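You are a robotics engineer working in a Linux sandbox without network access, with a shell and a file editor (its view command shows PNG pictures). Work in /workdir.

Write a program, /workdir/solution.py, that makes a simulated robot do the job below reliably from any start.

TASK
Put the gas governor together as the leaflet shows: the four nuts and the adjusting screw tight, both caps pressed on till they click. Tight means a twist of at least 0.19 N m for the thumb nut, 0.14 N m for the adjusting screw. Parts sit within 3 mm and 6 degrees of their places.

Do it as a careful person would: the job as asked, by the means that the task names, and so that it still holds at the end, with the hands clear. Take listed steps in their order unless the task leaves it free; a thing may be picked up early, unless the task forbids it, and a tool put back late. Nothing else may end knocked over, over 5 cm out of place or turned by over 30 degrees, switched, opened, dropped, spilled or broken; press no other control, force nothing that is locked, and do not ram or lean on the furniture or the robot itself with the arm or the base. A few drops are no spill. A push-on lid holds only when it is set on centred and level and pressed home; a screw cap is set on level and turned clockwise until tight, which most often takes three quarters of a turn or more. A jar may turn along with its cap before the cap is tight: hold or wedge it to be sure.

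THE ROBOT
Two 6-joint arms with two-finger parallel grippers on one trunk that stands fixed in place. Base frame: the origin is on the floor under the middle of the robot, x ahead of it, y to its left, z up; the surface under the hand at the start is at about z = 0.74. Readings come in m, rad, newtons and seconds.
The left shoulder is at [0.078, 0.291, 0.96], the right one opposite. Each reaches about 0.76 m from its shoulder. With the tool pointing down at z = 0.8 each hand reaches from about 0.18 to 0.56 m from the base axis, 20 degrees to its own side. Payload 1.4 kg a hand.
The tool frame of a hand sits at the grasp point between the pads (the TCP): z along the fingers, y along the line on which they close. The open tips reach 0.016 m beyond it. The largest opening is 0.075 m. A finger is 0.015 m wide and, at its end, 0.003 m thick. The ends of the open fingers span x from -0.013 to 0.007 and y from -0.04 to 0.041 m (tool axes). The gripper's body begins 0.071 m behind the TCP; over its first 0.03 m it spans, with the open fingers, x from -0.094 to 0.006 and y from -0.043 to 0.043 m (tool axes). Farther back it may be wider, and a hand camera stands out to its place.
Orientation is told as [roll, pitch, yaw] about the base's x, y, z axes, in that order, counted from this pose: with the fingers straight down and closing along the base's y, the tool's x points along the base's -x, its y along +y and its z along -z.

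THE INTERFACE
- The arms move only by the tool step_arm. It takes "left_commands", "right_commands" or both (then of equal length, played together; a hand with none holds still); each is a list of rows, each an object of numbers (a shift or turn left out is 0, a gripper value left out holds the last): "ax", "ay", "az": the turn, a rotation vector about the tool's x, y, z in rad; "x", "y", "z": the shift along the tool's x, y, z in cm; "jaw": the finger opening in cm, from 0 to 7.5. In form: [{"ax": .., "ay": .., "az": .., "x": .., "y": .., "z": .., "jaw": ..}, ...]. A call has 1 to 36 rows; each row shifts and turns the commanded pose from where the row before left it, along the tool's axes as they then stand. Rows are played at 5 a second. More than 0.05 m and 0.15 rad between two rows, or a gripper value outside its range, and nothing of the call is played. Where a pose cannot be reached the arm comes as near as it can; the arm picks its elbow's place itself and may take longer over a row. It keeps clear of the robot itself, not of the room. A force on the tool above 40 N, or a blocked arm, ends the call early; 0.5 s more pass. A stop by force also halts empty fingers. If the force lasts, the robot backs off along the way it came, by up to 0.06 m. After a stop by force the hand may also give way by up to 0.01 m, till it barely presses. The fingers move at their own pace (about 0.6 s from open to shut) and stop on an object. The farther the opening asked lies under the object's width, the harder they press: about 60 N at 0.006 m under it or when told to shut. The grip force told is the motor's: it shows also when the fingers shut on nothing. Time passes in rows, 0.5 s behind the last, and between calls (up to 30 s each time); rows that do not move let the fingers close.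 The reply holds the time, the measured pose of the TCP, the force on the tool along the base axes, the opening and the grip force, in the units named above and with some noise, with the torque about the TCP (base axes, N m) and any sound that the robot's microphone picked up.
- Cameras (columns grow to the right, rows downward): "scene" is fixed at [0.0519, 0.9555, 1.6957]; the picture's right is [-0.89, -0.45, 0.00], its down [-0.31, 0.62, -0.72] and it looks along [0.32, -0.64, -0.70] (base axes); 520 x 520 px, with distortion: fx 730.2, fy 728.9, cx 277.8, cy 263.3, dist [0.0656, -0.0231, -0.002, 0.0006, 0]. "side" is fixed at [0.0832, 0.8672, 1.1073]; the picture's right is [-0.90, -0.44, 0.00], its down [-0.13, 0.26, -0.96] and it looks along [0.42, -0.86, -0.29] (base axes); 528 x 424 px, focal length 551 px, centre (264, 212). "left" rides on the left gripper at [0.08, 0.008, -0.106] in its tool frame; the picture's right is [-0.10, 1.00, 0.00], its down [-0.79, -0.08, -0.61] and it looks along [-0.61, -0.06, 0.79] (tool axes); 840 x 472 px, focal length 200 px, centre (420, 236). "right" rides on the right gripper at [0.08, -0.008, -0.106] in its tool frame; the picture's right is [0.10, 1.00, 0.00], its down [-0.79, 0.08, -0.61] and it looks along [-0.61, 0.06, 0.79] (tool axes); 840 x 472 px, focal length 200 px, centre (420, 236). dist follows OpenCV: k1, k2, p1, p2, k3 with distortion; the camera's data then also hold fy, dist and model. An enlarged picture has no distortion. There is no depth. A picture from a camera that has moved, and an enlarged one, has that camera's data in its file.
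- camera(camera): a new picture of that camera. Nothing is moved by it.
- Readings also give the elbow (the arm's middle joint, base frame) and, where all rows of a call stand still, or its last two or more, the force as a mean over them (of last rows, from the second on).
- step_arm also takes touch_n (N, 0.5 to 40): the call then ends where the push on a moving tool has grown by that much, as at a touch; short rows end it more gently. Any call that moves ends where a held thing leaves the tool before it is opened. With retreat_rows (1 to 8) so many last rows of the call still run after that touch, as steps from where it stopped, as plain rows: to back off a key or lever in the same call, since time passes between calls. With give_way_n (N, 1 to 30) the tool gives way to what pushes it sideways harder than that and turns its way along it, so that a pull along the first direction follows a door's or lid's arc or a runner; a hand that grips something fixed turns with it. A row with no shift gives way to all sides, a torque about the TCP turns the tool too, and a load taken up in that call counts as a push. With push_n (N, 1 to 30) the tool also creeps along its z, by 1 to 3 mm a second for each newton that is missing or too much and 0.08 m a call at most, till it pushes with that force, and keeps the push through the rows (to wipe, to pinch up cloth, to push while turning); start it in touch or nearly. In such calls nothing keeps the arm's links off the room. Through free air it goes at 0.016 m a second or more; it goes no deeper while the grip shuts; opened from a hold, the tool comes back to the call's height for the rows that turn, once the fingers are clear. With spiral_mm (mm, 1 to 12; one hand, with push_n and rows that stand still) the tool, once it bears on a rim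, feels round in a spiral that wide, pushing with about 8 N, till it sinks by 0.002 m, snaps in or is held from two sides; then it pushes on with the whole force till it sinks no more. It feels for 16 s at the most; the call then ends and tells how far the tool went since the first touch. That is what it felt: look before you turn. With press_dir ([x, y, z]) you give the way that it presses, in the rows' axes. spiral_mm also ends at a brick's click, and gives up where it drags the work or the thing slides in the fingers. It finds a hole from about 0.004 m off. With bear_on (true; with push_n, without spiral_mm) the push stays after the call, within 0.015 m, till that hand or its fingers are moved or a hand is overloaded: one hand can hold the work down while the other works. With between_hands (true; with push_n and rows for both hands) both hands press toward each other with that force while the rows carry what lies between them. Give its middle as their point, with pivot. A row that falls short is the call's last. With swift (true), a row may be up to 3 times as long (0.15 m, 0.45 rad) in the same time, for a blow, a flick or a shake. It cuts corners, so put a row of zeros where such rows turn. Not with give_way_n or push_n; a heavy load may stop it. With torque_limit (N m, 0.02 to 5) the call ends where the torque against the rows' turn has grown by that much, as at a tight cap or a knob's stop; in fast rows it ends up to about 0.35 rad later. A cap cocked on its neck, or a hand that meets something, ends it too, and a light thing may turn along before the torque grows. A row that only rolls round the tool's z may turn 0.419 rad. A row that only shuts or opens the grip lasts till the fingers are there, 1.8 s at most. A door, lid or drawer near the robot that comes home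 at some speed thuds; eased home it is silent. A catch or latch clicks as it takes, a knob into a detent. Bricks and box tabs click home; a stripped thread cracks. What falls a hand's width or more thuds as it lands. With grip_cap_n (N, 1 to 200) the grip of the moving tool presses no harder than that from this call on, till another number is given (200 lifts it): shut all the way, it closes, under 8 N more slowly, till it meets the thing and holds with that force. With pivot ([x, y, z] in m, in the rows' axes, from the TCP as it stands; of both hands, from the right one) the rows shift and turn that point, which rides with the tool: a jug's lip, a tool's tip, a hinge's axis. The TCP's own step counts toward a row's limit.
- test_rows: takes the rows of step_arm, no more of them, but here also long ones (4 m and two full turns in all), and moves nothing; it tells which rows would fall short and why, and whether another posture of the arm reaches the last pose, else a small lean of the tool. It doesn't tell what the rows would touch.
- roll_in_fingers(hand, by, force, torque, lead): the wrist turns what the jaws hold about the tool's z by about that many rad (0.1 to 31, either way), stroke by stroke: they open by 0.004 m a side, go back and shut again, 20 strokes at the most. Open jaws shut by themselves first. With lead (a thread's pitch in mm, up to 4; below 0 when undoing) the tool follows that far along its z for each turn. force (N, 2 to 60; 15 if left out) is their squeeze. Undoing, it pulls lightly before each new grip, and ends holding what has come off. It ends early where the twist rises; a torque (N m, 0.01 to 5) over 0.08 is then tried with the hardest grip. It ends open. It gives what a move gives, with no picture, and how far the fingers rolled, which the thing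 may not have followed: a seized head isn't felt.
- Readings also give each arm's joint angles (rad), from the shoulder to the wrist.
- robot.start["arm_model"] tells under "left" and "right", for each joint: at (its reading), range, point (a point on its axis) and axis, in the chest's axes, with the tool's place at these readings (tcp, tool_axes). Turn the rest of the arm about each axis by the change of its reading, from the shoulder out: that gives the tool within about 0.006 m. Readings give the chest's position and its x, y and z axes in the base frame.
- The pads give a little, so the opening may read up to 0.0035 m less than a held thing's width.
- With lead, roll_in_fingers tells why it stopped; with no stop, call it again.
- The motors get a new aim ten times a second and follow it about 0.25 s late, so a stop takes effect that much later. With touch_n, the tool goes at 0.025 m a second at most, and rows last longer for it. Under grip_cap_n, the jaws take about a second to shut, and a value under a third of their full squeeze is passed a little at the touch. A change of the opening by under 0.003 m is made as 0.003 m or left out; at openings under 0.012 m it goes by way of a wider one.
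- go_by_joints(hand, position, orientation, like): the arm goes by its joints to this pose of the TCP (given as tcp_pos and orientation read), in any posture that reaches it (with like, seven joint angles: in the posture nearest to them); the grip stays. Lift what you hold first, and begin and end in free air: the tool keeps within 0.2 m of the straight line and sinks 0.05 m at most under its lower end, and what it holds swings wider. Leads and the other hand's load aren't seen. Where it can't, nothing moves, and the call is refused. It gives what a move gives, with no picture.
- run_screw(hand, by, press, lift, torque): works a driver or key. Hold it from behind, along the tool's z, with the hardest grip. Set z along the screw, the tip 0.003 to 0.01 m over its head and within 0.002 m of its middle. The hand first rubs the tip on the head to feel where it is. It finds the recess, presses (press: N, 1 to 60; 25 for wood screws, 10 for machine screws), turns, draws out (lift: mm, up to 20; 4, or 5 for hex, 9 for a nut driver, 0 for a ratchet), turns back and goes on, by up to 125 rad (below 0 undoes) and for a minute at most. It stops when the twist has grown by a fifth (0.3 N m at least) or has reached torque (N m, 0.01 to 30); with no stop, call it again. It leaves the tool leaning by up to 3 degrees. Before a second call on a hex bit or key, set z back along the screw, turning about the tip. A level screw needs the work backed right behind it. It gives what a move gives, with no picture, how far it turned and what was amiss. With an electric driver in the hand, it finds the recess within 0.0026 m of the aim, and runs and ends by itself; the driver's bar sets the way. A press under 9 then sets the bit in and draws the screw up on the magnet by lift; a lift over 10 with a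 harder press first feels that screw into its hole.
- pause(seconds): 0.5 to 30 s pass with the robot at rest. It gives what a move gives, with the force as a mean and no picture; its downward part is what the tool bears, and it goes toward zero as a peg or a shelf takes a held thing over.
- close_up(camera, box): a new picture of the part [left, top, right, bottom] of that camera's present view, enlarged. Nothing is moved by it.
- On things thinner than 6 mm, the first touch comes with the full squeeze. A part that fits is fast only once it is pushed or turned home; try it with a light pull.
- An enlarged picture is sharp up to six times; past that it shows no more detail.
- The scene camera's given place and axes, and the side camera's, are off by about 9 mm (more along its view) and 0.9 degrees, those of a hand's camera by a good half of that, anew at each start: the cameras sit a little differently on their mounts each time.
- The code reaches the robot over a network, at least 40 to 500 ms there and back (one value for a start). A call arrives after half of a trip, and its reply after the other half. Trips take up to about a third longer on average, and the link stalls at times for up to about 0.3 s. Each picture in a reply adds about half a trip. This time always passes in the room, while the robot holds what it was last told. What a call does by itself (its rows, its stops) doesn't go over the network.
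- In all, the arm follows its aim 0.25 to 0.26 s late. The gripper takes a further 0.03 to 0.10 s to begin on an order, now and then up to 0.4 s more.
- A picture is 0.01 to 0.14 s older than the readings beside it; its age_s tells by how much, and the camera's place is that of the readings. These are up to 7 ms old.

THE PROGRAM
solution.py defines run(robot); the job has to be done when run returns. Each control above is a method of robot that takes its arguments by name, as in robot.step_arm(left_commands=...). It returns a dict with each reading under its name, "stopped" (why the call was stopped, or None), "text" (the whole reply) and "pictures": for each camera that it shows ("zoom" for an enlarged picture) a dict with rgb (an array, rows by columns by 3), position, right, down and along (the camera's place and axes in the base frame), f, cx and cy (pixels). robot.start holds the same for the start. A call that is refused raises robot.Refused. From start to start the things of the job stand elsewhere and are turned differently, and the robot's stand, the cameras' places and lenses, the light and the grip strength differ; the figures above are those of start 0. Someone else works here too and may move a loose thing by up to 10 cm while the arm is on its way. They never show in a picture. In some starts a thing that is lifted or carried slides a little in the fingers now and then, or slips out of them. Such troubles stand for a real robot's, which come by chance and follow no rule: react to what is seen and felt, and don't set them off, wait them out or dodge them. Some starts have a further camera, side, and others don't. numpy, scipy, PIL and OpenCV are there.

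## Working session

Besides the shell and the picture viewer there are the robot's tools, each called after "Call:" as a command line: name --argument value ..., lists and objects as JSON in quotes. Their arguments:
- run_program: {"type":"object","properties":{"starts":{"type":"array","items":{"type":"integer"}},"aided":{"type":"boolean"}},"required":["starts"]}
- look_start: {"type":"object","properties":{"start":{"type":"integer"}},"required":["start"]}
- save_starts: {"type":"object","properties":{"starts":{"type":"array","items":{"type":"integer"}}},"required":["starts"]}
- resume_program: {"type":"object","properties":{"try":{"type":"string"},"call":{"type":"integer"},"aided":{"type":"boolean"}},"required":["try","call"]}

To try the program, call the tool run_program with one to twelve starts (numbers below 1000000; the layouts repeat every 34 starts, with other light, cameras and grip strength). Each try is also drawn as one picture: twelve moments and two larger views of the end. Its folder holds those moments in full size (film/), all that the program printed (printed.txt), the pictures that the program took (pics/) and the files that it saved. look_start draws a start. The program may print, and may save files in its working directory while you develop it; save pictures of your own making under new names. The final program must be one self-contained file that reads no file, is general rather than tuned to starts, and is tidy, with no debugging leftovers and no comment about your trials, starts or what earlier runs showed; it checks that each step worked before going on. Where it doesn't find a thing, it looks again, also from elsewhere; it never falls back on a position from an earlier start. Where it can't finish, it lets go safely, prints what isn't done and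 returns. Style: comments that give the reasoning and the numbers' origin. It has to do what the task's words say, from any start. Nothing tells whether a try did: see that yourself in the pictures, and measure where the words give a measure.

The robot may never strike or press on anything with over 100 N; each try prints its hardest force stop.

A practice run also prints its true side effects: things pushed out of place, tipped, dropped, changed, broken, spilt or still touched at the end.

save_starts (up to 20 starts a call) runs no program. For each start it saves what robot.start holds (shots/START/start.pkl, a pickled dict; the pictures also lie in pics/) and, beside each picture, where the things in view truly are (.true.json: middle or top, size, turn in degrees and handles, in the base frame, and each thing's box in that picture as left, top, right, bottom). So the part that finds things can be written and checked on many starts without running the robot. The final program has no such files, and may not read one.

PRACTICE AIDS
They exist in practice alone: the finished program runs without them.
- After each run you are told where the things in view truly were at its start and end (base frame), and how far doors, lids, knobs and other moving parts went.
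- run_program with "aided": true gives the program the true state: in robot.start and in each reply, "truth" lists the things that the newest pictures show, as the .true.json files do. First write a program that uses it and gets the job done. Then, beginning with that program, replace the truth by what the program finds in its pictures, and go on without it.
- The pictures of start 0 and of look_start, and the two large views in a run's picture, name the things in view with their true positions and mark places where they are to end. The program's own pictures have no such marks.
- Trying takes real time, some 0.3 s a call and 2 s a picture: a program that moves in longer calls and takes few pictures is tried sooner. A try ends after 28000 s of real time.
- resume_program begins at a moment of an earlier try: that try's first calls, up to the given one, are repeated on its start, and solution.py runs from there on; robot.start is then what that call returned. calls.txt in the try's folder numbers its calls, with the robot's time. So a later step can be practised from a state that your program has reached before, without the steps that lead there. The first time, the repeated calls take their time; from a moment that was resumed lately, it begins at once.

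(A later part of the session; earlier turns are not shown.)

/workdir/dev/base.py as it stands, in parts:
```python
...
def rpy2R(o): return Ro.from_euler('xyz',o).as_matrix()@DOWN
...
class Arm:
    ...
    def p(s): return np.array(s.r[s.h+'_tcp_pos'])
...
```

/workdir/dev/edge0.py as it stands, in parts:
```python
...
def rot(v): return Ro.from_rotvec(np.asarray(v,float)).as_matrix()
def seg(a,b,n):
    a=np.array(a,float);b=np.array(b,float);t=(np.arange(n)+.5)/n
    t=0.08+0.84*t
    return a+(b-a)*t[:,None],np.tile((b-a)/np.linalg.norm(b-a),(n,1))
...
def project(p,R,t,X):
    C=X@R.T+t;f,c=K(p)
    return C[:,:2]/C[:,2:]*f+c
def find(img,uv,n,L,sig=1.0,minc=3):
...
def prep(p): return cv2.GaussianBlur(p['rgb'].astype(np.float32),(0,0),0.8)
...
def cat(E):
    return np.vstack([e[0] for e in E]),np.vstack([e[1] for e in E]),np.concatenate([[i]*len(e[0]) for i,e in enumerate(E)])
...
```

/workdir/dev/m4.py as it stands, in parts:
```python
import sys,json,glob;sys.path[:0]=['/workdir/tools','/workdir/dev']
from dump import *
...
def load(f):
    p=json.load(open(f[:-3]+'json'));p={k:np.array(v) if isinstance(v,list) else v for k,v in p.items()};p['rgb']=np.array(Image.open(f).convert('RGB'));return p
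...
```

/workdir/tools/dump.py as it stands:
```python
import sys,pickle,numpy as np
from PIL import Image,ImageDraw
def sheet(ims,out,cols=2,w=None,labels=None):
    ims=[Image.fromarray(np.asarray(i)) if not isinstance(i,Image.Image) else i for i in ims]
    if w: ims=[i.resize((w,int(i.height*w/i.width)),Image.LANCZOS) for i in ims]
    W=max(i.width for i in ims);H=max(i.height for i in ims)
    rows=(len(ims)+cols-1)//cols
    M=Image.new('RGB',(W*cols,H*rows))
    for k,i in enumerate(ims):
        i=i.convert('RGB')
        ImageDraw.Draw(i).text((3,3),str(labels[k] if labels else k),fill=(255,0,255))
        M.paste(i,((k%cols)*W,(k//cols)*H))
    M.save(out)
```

```bash
cd /workdir; rm -f view/*; python3 - <<'E'
import sys;sys.path.insert(0,'tools')
from dump import *
s,d=pickle.load(open('runs/007_start0/data.pkl','rb'))
print([(i,x['tag'],x['open']) for i,x in enumerate(d)])
g=lambda a:(255*(a/255.)**0.55).astype(np.uint8)
I=[0,2,4,1,3,5];sheet([g(d[i]['pic']['rgb']) for i in I],'view/a.png',3,labels=I)
I=[6,9,12,15];sheet([g(d[i]['pic']['rgb']) for i in I],'view/b.png',2,labels=I)
E
```

```text
[(0, 'side', 0.0296), (1, 'side', 0.0296), (2, 'side', 0.0296), (3, 'side', 0.0296), (4, 'side', 0.0495), (5, 'side', 0.0495), (6, 'finger', 0.0745), (7, 'finger', 0.0595), (8, 'finger', 0.0445), (9, 'finger', 0.0296), (10, 'finger', 0.0145), (11, 'finger', 0.0), (12, 'finger', 0.075), (13, 'finger', 0.06), (14, 'finger', 0.0451), (15, 'finger', 0.0299), (16, 'finger', 0.015), (17, 'finger', 0.0)]
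```

View /workdir/view/a.png

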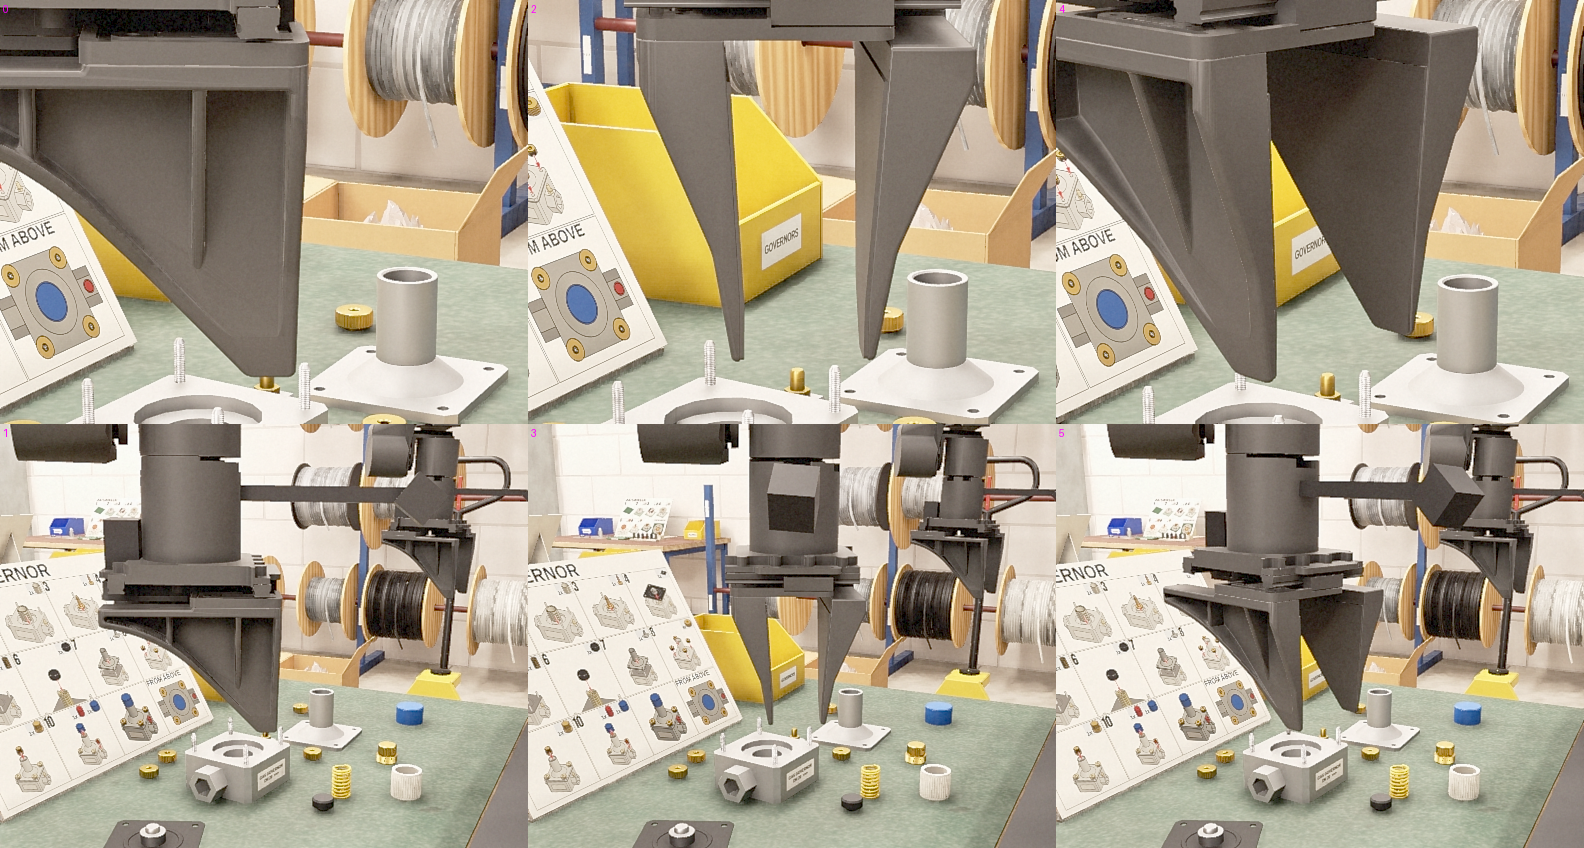

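View /workdir/view/b.png

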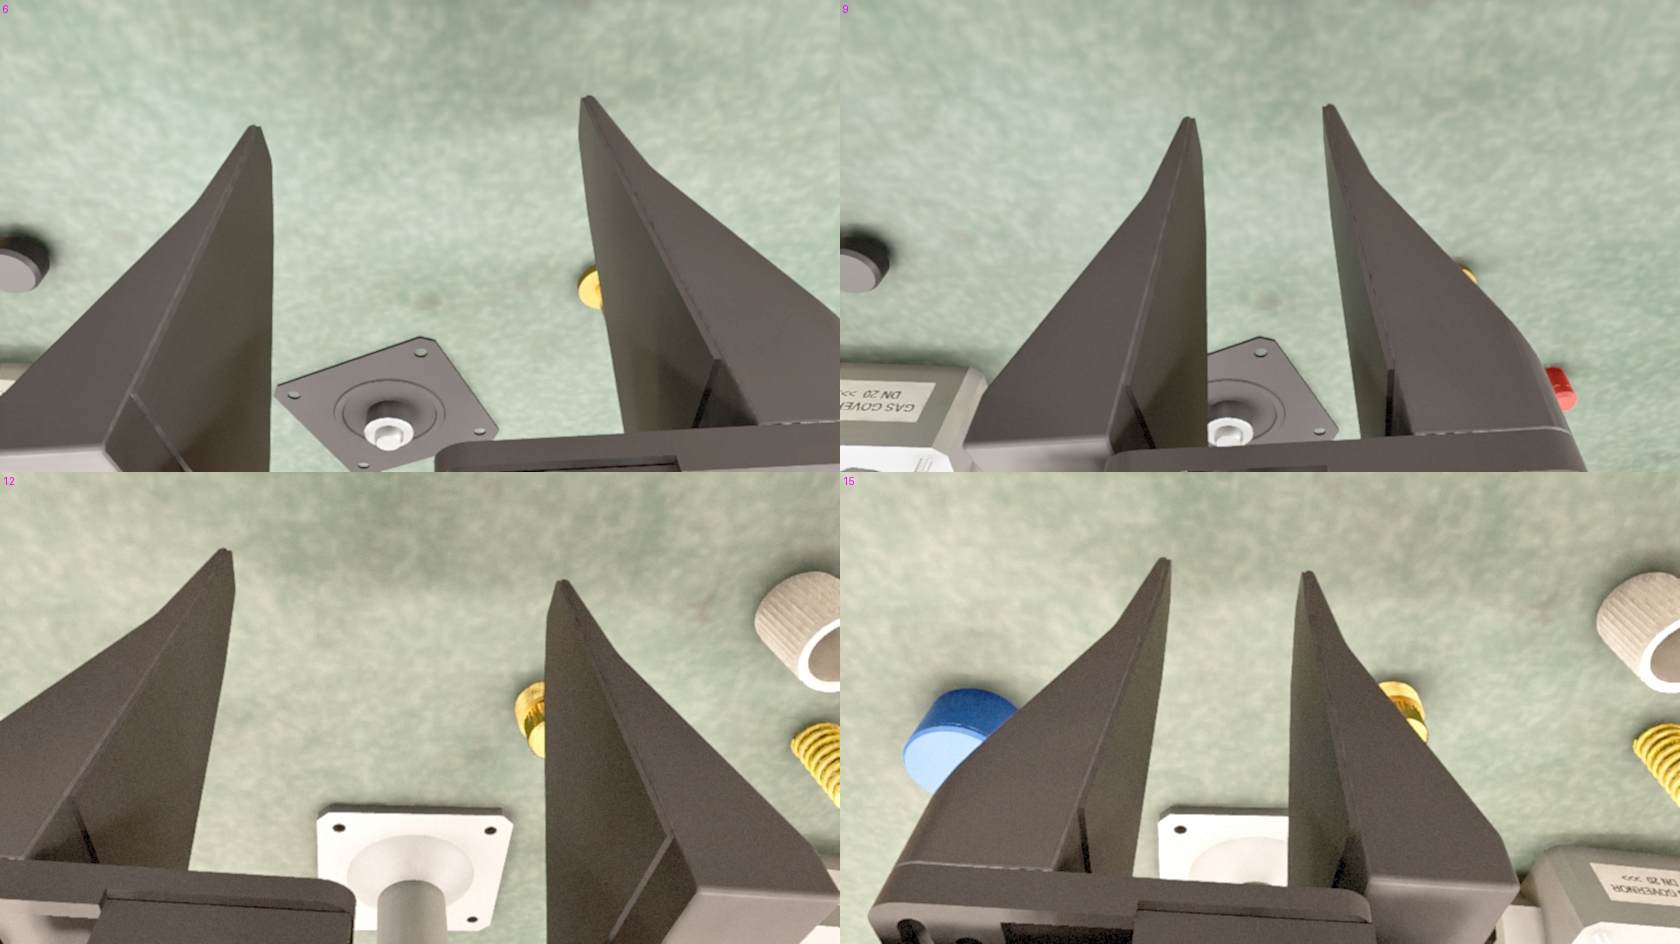

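```bash
cd /workdir; cat > dev/m5.py <<'E'
import sys,json,glob;sys.path[:0]=['/workdir/tools','/workdir/dev']
from dump import *
from edge0 import *
np.set_printoptions(precision=2,suppress=True,linewidth=170,floatmode='fixed')
s,d=pickle.load(open('runs/007_start0/data.pkl','rb'))
D=[x for x in d if x['tag']=='finger' and x['open']>0.02]
g=dict(t0=2.6,t1=7,z1=-9,t2=22,z2=-52,xb=-6,xc=-50,yc=1,yi=0,yb=0,x1=6,x2=6,ya=1.5,xa=5.5)
def edges(g,w):
    G=type('G',(),g);E=[]
    for s in(1,-1):
        P=lambda x,y,z:[x,s*(w+y),z]
        E+=[seg(P(6,G.t0,15),P(G.x1,G.t1,G.z1),14),seg(P(G.x1,G.t1,G.z1),P(G.x2,G.t2,-45),14),
            seg(P(5,G.yi,16),P(G.xb,G.yb,16),6),seg(P(G.xb,G.yb,16),P(G.xc,G.yc,-35),24),seg(P(G.xa,G.ya-.5,15.6),P(G.xa,G.ya+.5,15.6),3)]
    return cat(E)[:2]
def nominal(h):
    sg=1 if h=='left' else -1
    al=np.array([-.08,-.008*sg,.106]);al/=np.linalg.norm(al);ri=np.array([-.1*sg,1,0]);ri/=np.linalg.norm(ri)
    return np.array([ri,np.cross(al,ri),al]),np.array([80,8*sg,-106.])
print(nominal('left'))
free=['t0','t1','z1','t2','xb','xc','yc','yi','yb','x1','x2']
x=np.r_[np.zeros(12),[g[k] for k in free]];x0=x.copy()
def pose(x,h):
    C,c=nominal(h);k=0 if h=='left' else 6
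    R=C@rot(x[k:k+3]/100);return R,-R@(c+x[k+3:k+6])
imgs=[prep(v['pic']) for v in D]
for it,L in enumerate((25,20,12,8,6,4,3,2,2)):
    gg={**g,**dict(zip(free,x[12:]))};M=[]
    for v,im in zip(D,imgs):
        R,t=pose(x,v['hand']);X,T=edges(gg,v['open']*500);p=v['pic']
        uv=project(p,R,t,X);tg=project(p,R,t,X+T*.1)-uv;tg/=np.linalg.norm(tg,axis=1)[:,None];n=np.c_[tg[:,1],-tg[:,0]]
        off,st=find(im,uv,n,L);k=(st>8)&(uv[:,1]<460)&(uv[:,0]>5)&(uv[:,0]<835)
        M.append((k,uv+n*off[:,None],n))
    def res(x):
        gg={**g,**dict(zip(free,x[12:]))};r=[]
        for v,(k,q,n) in zip(D,M):
            R,t=pose(x,v['hand']);X,T=edges(gg,v['open']*500)
            r.append(((project(v['pic'],R,t,X)-q)*n).sum(1)[k])
        return np.r_[np.concatenate(r),(x-x0)*np.r_[[1,1,1,.1,.1,.1]*2,[.2 if it>2 else 10]*len(free)]]
    f=least_squares(res,x,loss='cauchy',f_scale=L*.2);x=f.x
    print(L,np.median(abs(f.fun)),x[:12])
gg={**g,**dict(zip(free,x[12:]))};print({k:round(float(v),2) for k,v in gg.items()})
ims=[]
for v in [D[0],D[3],D[4],D[7]]:
    R,t=pose(x,v['hand']);im=v['pic']['rgb'].copy()
    for u,w in project(v['pic'],R,t,edges(gg,v['open']*500)[0]): cv2.circle(im,(int(round(u*8)),int(round(w*8))),9,(255,0,255),-1,cv2.LINE_AA,3)
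    ims.append(im)
sheet(ims,'view/a.png',2)
E
python3 dev/m5.py
```

```text
(array([[-0.10,  1.00,  0.00],
       [-0.79, -0.08, -0.60],
       [-0.60, -0.06,  0.80]]), array([  80.00,    8.00, -106.00]))
25 0.9770368927881918 [ 0.04  1.89 -0.23  0.31 -0.16  7.31 -0.86  0.01 -0.52  3.81  4.52 -8.24]
20 0.39219153539578544 [ 0.07  2.66 -0.21  1.92 -0.10  6.13 -0.51  1.01  0.29 -2.54  6.51  2.35]
12 0.21865724259618274 [ 0.15  2.20 -0.15  1.57 -0.23  5.46 -0.60  0.81  0.20 -3.13  6.85  2.47]
8 0.17993902081299518 [ 0.14 -0.31 -0.21 -1.38 -0.16  3.54 -0.60 -1.59  0.23 -6.06  6.82  0.75]
6 0.17978317164118346 [ 0.13 -0.60 -0.21 -1.71 -0.15  3.30 -0.60 -1.89  0.23 -6.40  6.82  0.51]
4 0.14605687525319289 [  0.08 -21.42  -0.25 -27.26  -0.09 -10.59  -0.57 -22.64   0.29 -32.36   6.83 -12.32]
3 0.11555732900427576 [  0.07 -26.89  -0.25 -34.41  -0.10 -13.18  -0.58 -28.08   0.29 -39.56   6.85 -14.62]
2 0.12205330144171797 [  0.06 -28.54  -0.26 -36.61  -0.08 -13.93  -0.58 -29.75   0.28 -41.81   6.87 -15.27]
2 0.11483323067080982 [  0.07 -29.56  -0.25 -37.98  -0.09 -14.33  -0.58 -30.77   0.28 -43.19   6.88 -15.64]
{'t0': 2.7, 't1': 7.52, 'z1': -11.65, 't2': 21.86, 'z2': -52.0, 'xb': -8.69, 'xc': -92.7, 'yc': 3.66, 'yi': 0.26, 'yb': -0.39, 'x1': -2.17, 'x2': -12.35, 'ya': 1.5, 'xa': 5.5}
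```

View /workdir/view/a.png

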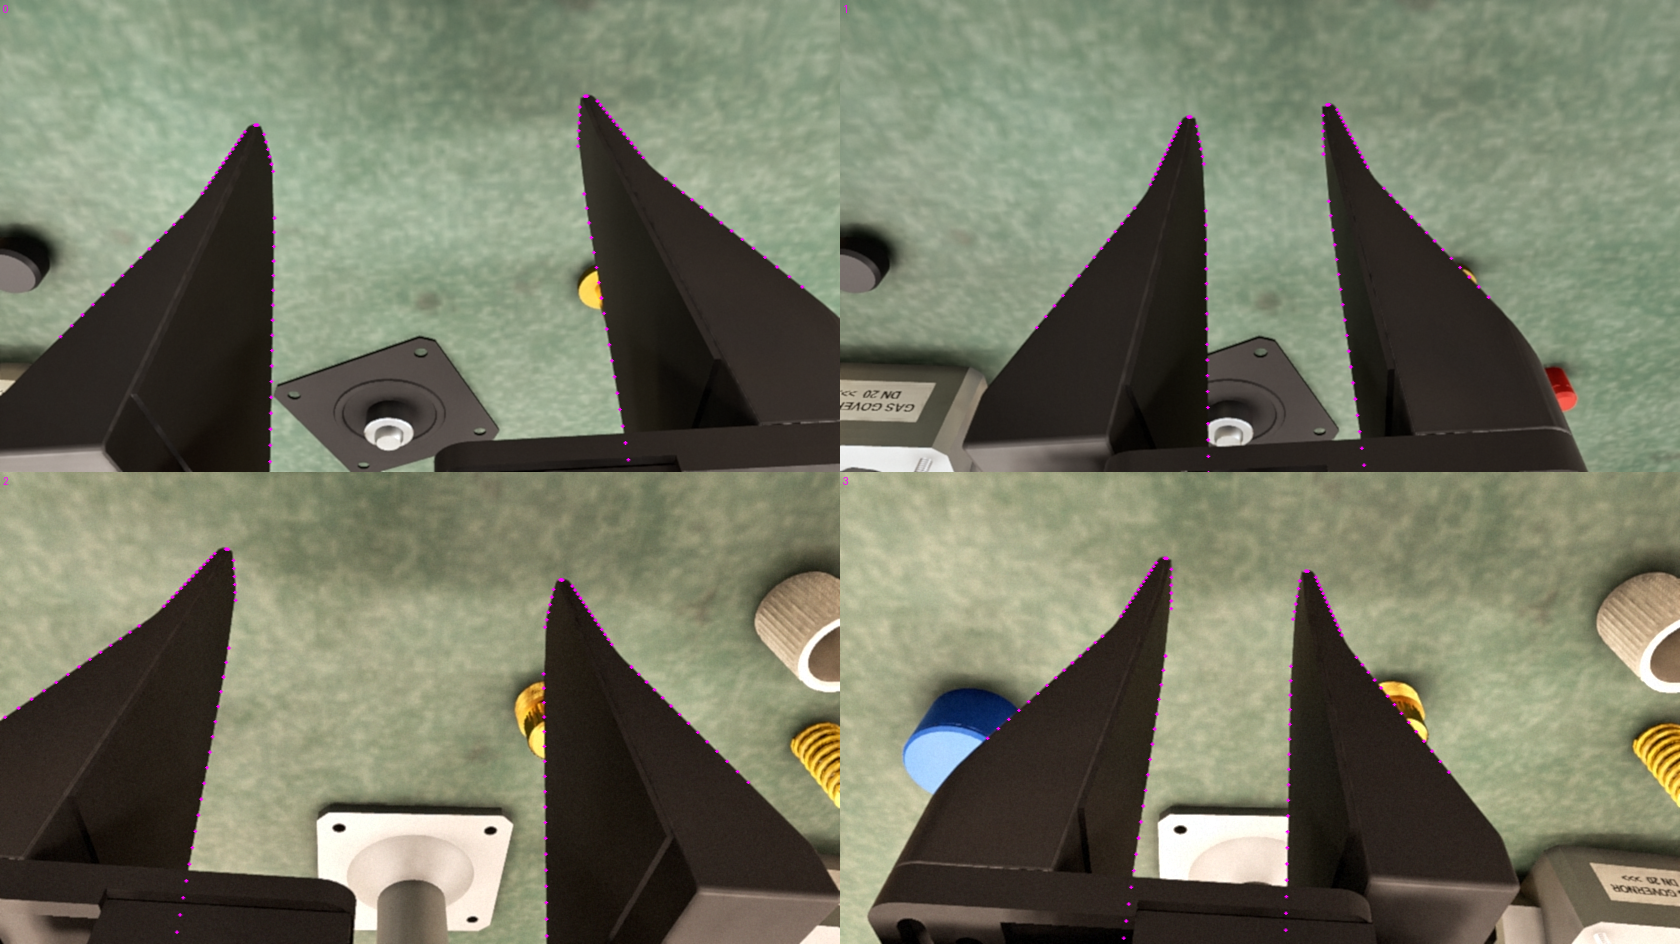

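```bash
cd /workdir; python3 - <<'E'
import sys;sys.path[:0]=['/workdir/tools','/workdir/dev']
from base import *
for h in ['left','right']:
    A=[]
    for i in range(20):
        s=pickle.load(open(f'shots/{i}/start.pkl','rb'));p=s['pictures'][h];R=rpy2R(s[h+'_orientation'])
        A.append(np.r_[R.T@(p['position']-s[h+'_tcp_pos'])*1000,(np.array([p['right'],p['down'],p['along']])@R).ravel()])
    print(h,np.mean(A,0),np.std(A,0)[:4])
E
python3 - <<'E'
s=open('/workdir/dev/m5.py').read()
s=s.replace("al=np.array([-.08,-.008*sg,.106])","al=np.array([-.6090,-.0609*sg,.7908])")
s=s.replace("return np.r_[np.concatenate(r),(x-x0)*np.r_[[1,1,1,.1,.1,.1]*2,[.2 if it>2 else 10]*len(free)]]","r=np.concatenate(r);c=L*.2;r=np.sign(r)*c*np.sqrt(np.log1p((r/c)**2))\n        return np.r_[r,(x-x0)*np.r_[[1,10,1,.1,.1,.1]*2,[.05 if it>1 else 10]*len(free)]]")
s=s.replace("f=least_squares(res,x,loss='cauchy',f_scale=L*.2)","f=least_squares(res,x)")
s=s.replace("seg(P(G.xb,G.yb,16),P(G.xc,G.yc,-35),24)","seg(P(G.xb,G.yb,G.zb),P(G.xm,G.ym,-5),12),seg(P(G.xm,G.ym,-5),P(G.xc,G.yc,-30),12)")
s=s.replace("P(G.xb,G.yb,16),6)","P(G.xb,G.yb,G.zb),6)")
s=s.replace("g=dict(t0","g=dict(zb=16,xm=-24,ym=0.4,t0").replace("free=['t0'","free=['xm','ym','t0'").replace("xc=-50","xc=-46")
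open('/workdir/dev/m5.py','w').write(s)
E
python3 dev/m5.py
```

```text
left [  79.6246    8.0629 -106.404    -0.0968    0.9953    0.0002   -0.787    -0.0764   -0.6122   -0.6093   -0.0594    0.7907] [0.7081 0.5148 0.2634 0.0011]
right [  79.5779   -7.6408 -107.1649    0.0978    0.9952    0.       -0.7869    0.0773   -0.6122   -0.6093    0.0598    0.7907] [0.5461 0.3415 0.2888 0.0012]
(array([[-0.10,  1.00,  0.00],
       [-0.79, -0.08, -0.61],
       [-0.61, -0.06,  0.79]]), array([  80.00,    8.00, -106.00]))
25 0.9024423593695596 [ 0.18  0.17 -0.27 -0.17 -0.13  6.20  0.87  0.03  0.12  3.41  2.43 -4.74]
20 0.34820336370607147 [ 0.14  0.35 -0.30  0.69  0.02  4.76 -0.08 -0.13  0.54 -3.03  5.81  2.56]
12 0.19767908464387318 [ 0.24  0.31 -0.27  1.01 -0.08  4.05 -0.69 -0.31  0.25 -3.06  6.79  1.66]
8 0.1936102513703024 [ 0.24  0.30 -0.27  1.07 -0.09  4.00 -0.70 -0.30  0.23 -2.96  6.82  1.63]
6 0.19909696448444417 [ 0.25  0.28 -0.26  1.06 -0.11  3.99 -0.70 -0.28  0.23 -2.94  6.81  1.63]
4 0.19338010081972673 [ 0.25  0.26 -0.26  1.05 -0.10  3.97 -0.70 -0.26  0.23 -2.90  6.81  1.64]
3 0.18817100184949762 [ 0.25  0.23 -0.26  1.03 -0.11  3.96 -0.69 -0.23  0.23 -2.88  6.81  1.67]
2 0.1840877221113724 [ 0.26  0.18 -0.27  0.95 -0.11  4.00 -0.68 -0.18  0.24 -2.87  6.79  1.79]
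2 0.18839675985202153 [ 0.26  0.18 -0.28  0.96 -0.10  3.97 -0.69 -0.18  0.24 -2.87  6.79  1.77]
{'zb': 16.0, 'xm': -22.42, 'ym': 0.18, 't0': 2.64, 't1': 7.61, 'z1': -11.49, 't2': 20.58, 'z2': -52.0, 'xb': -6.45, 'xc': -46.41, 'yc': 2.15, 'yi': 0.19, 'yb': 0.17, 'x1': 5.74, 'x2': 7.08, 'ya': 1.5, 'xa': 5.5}
```

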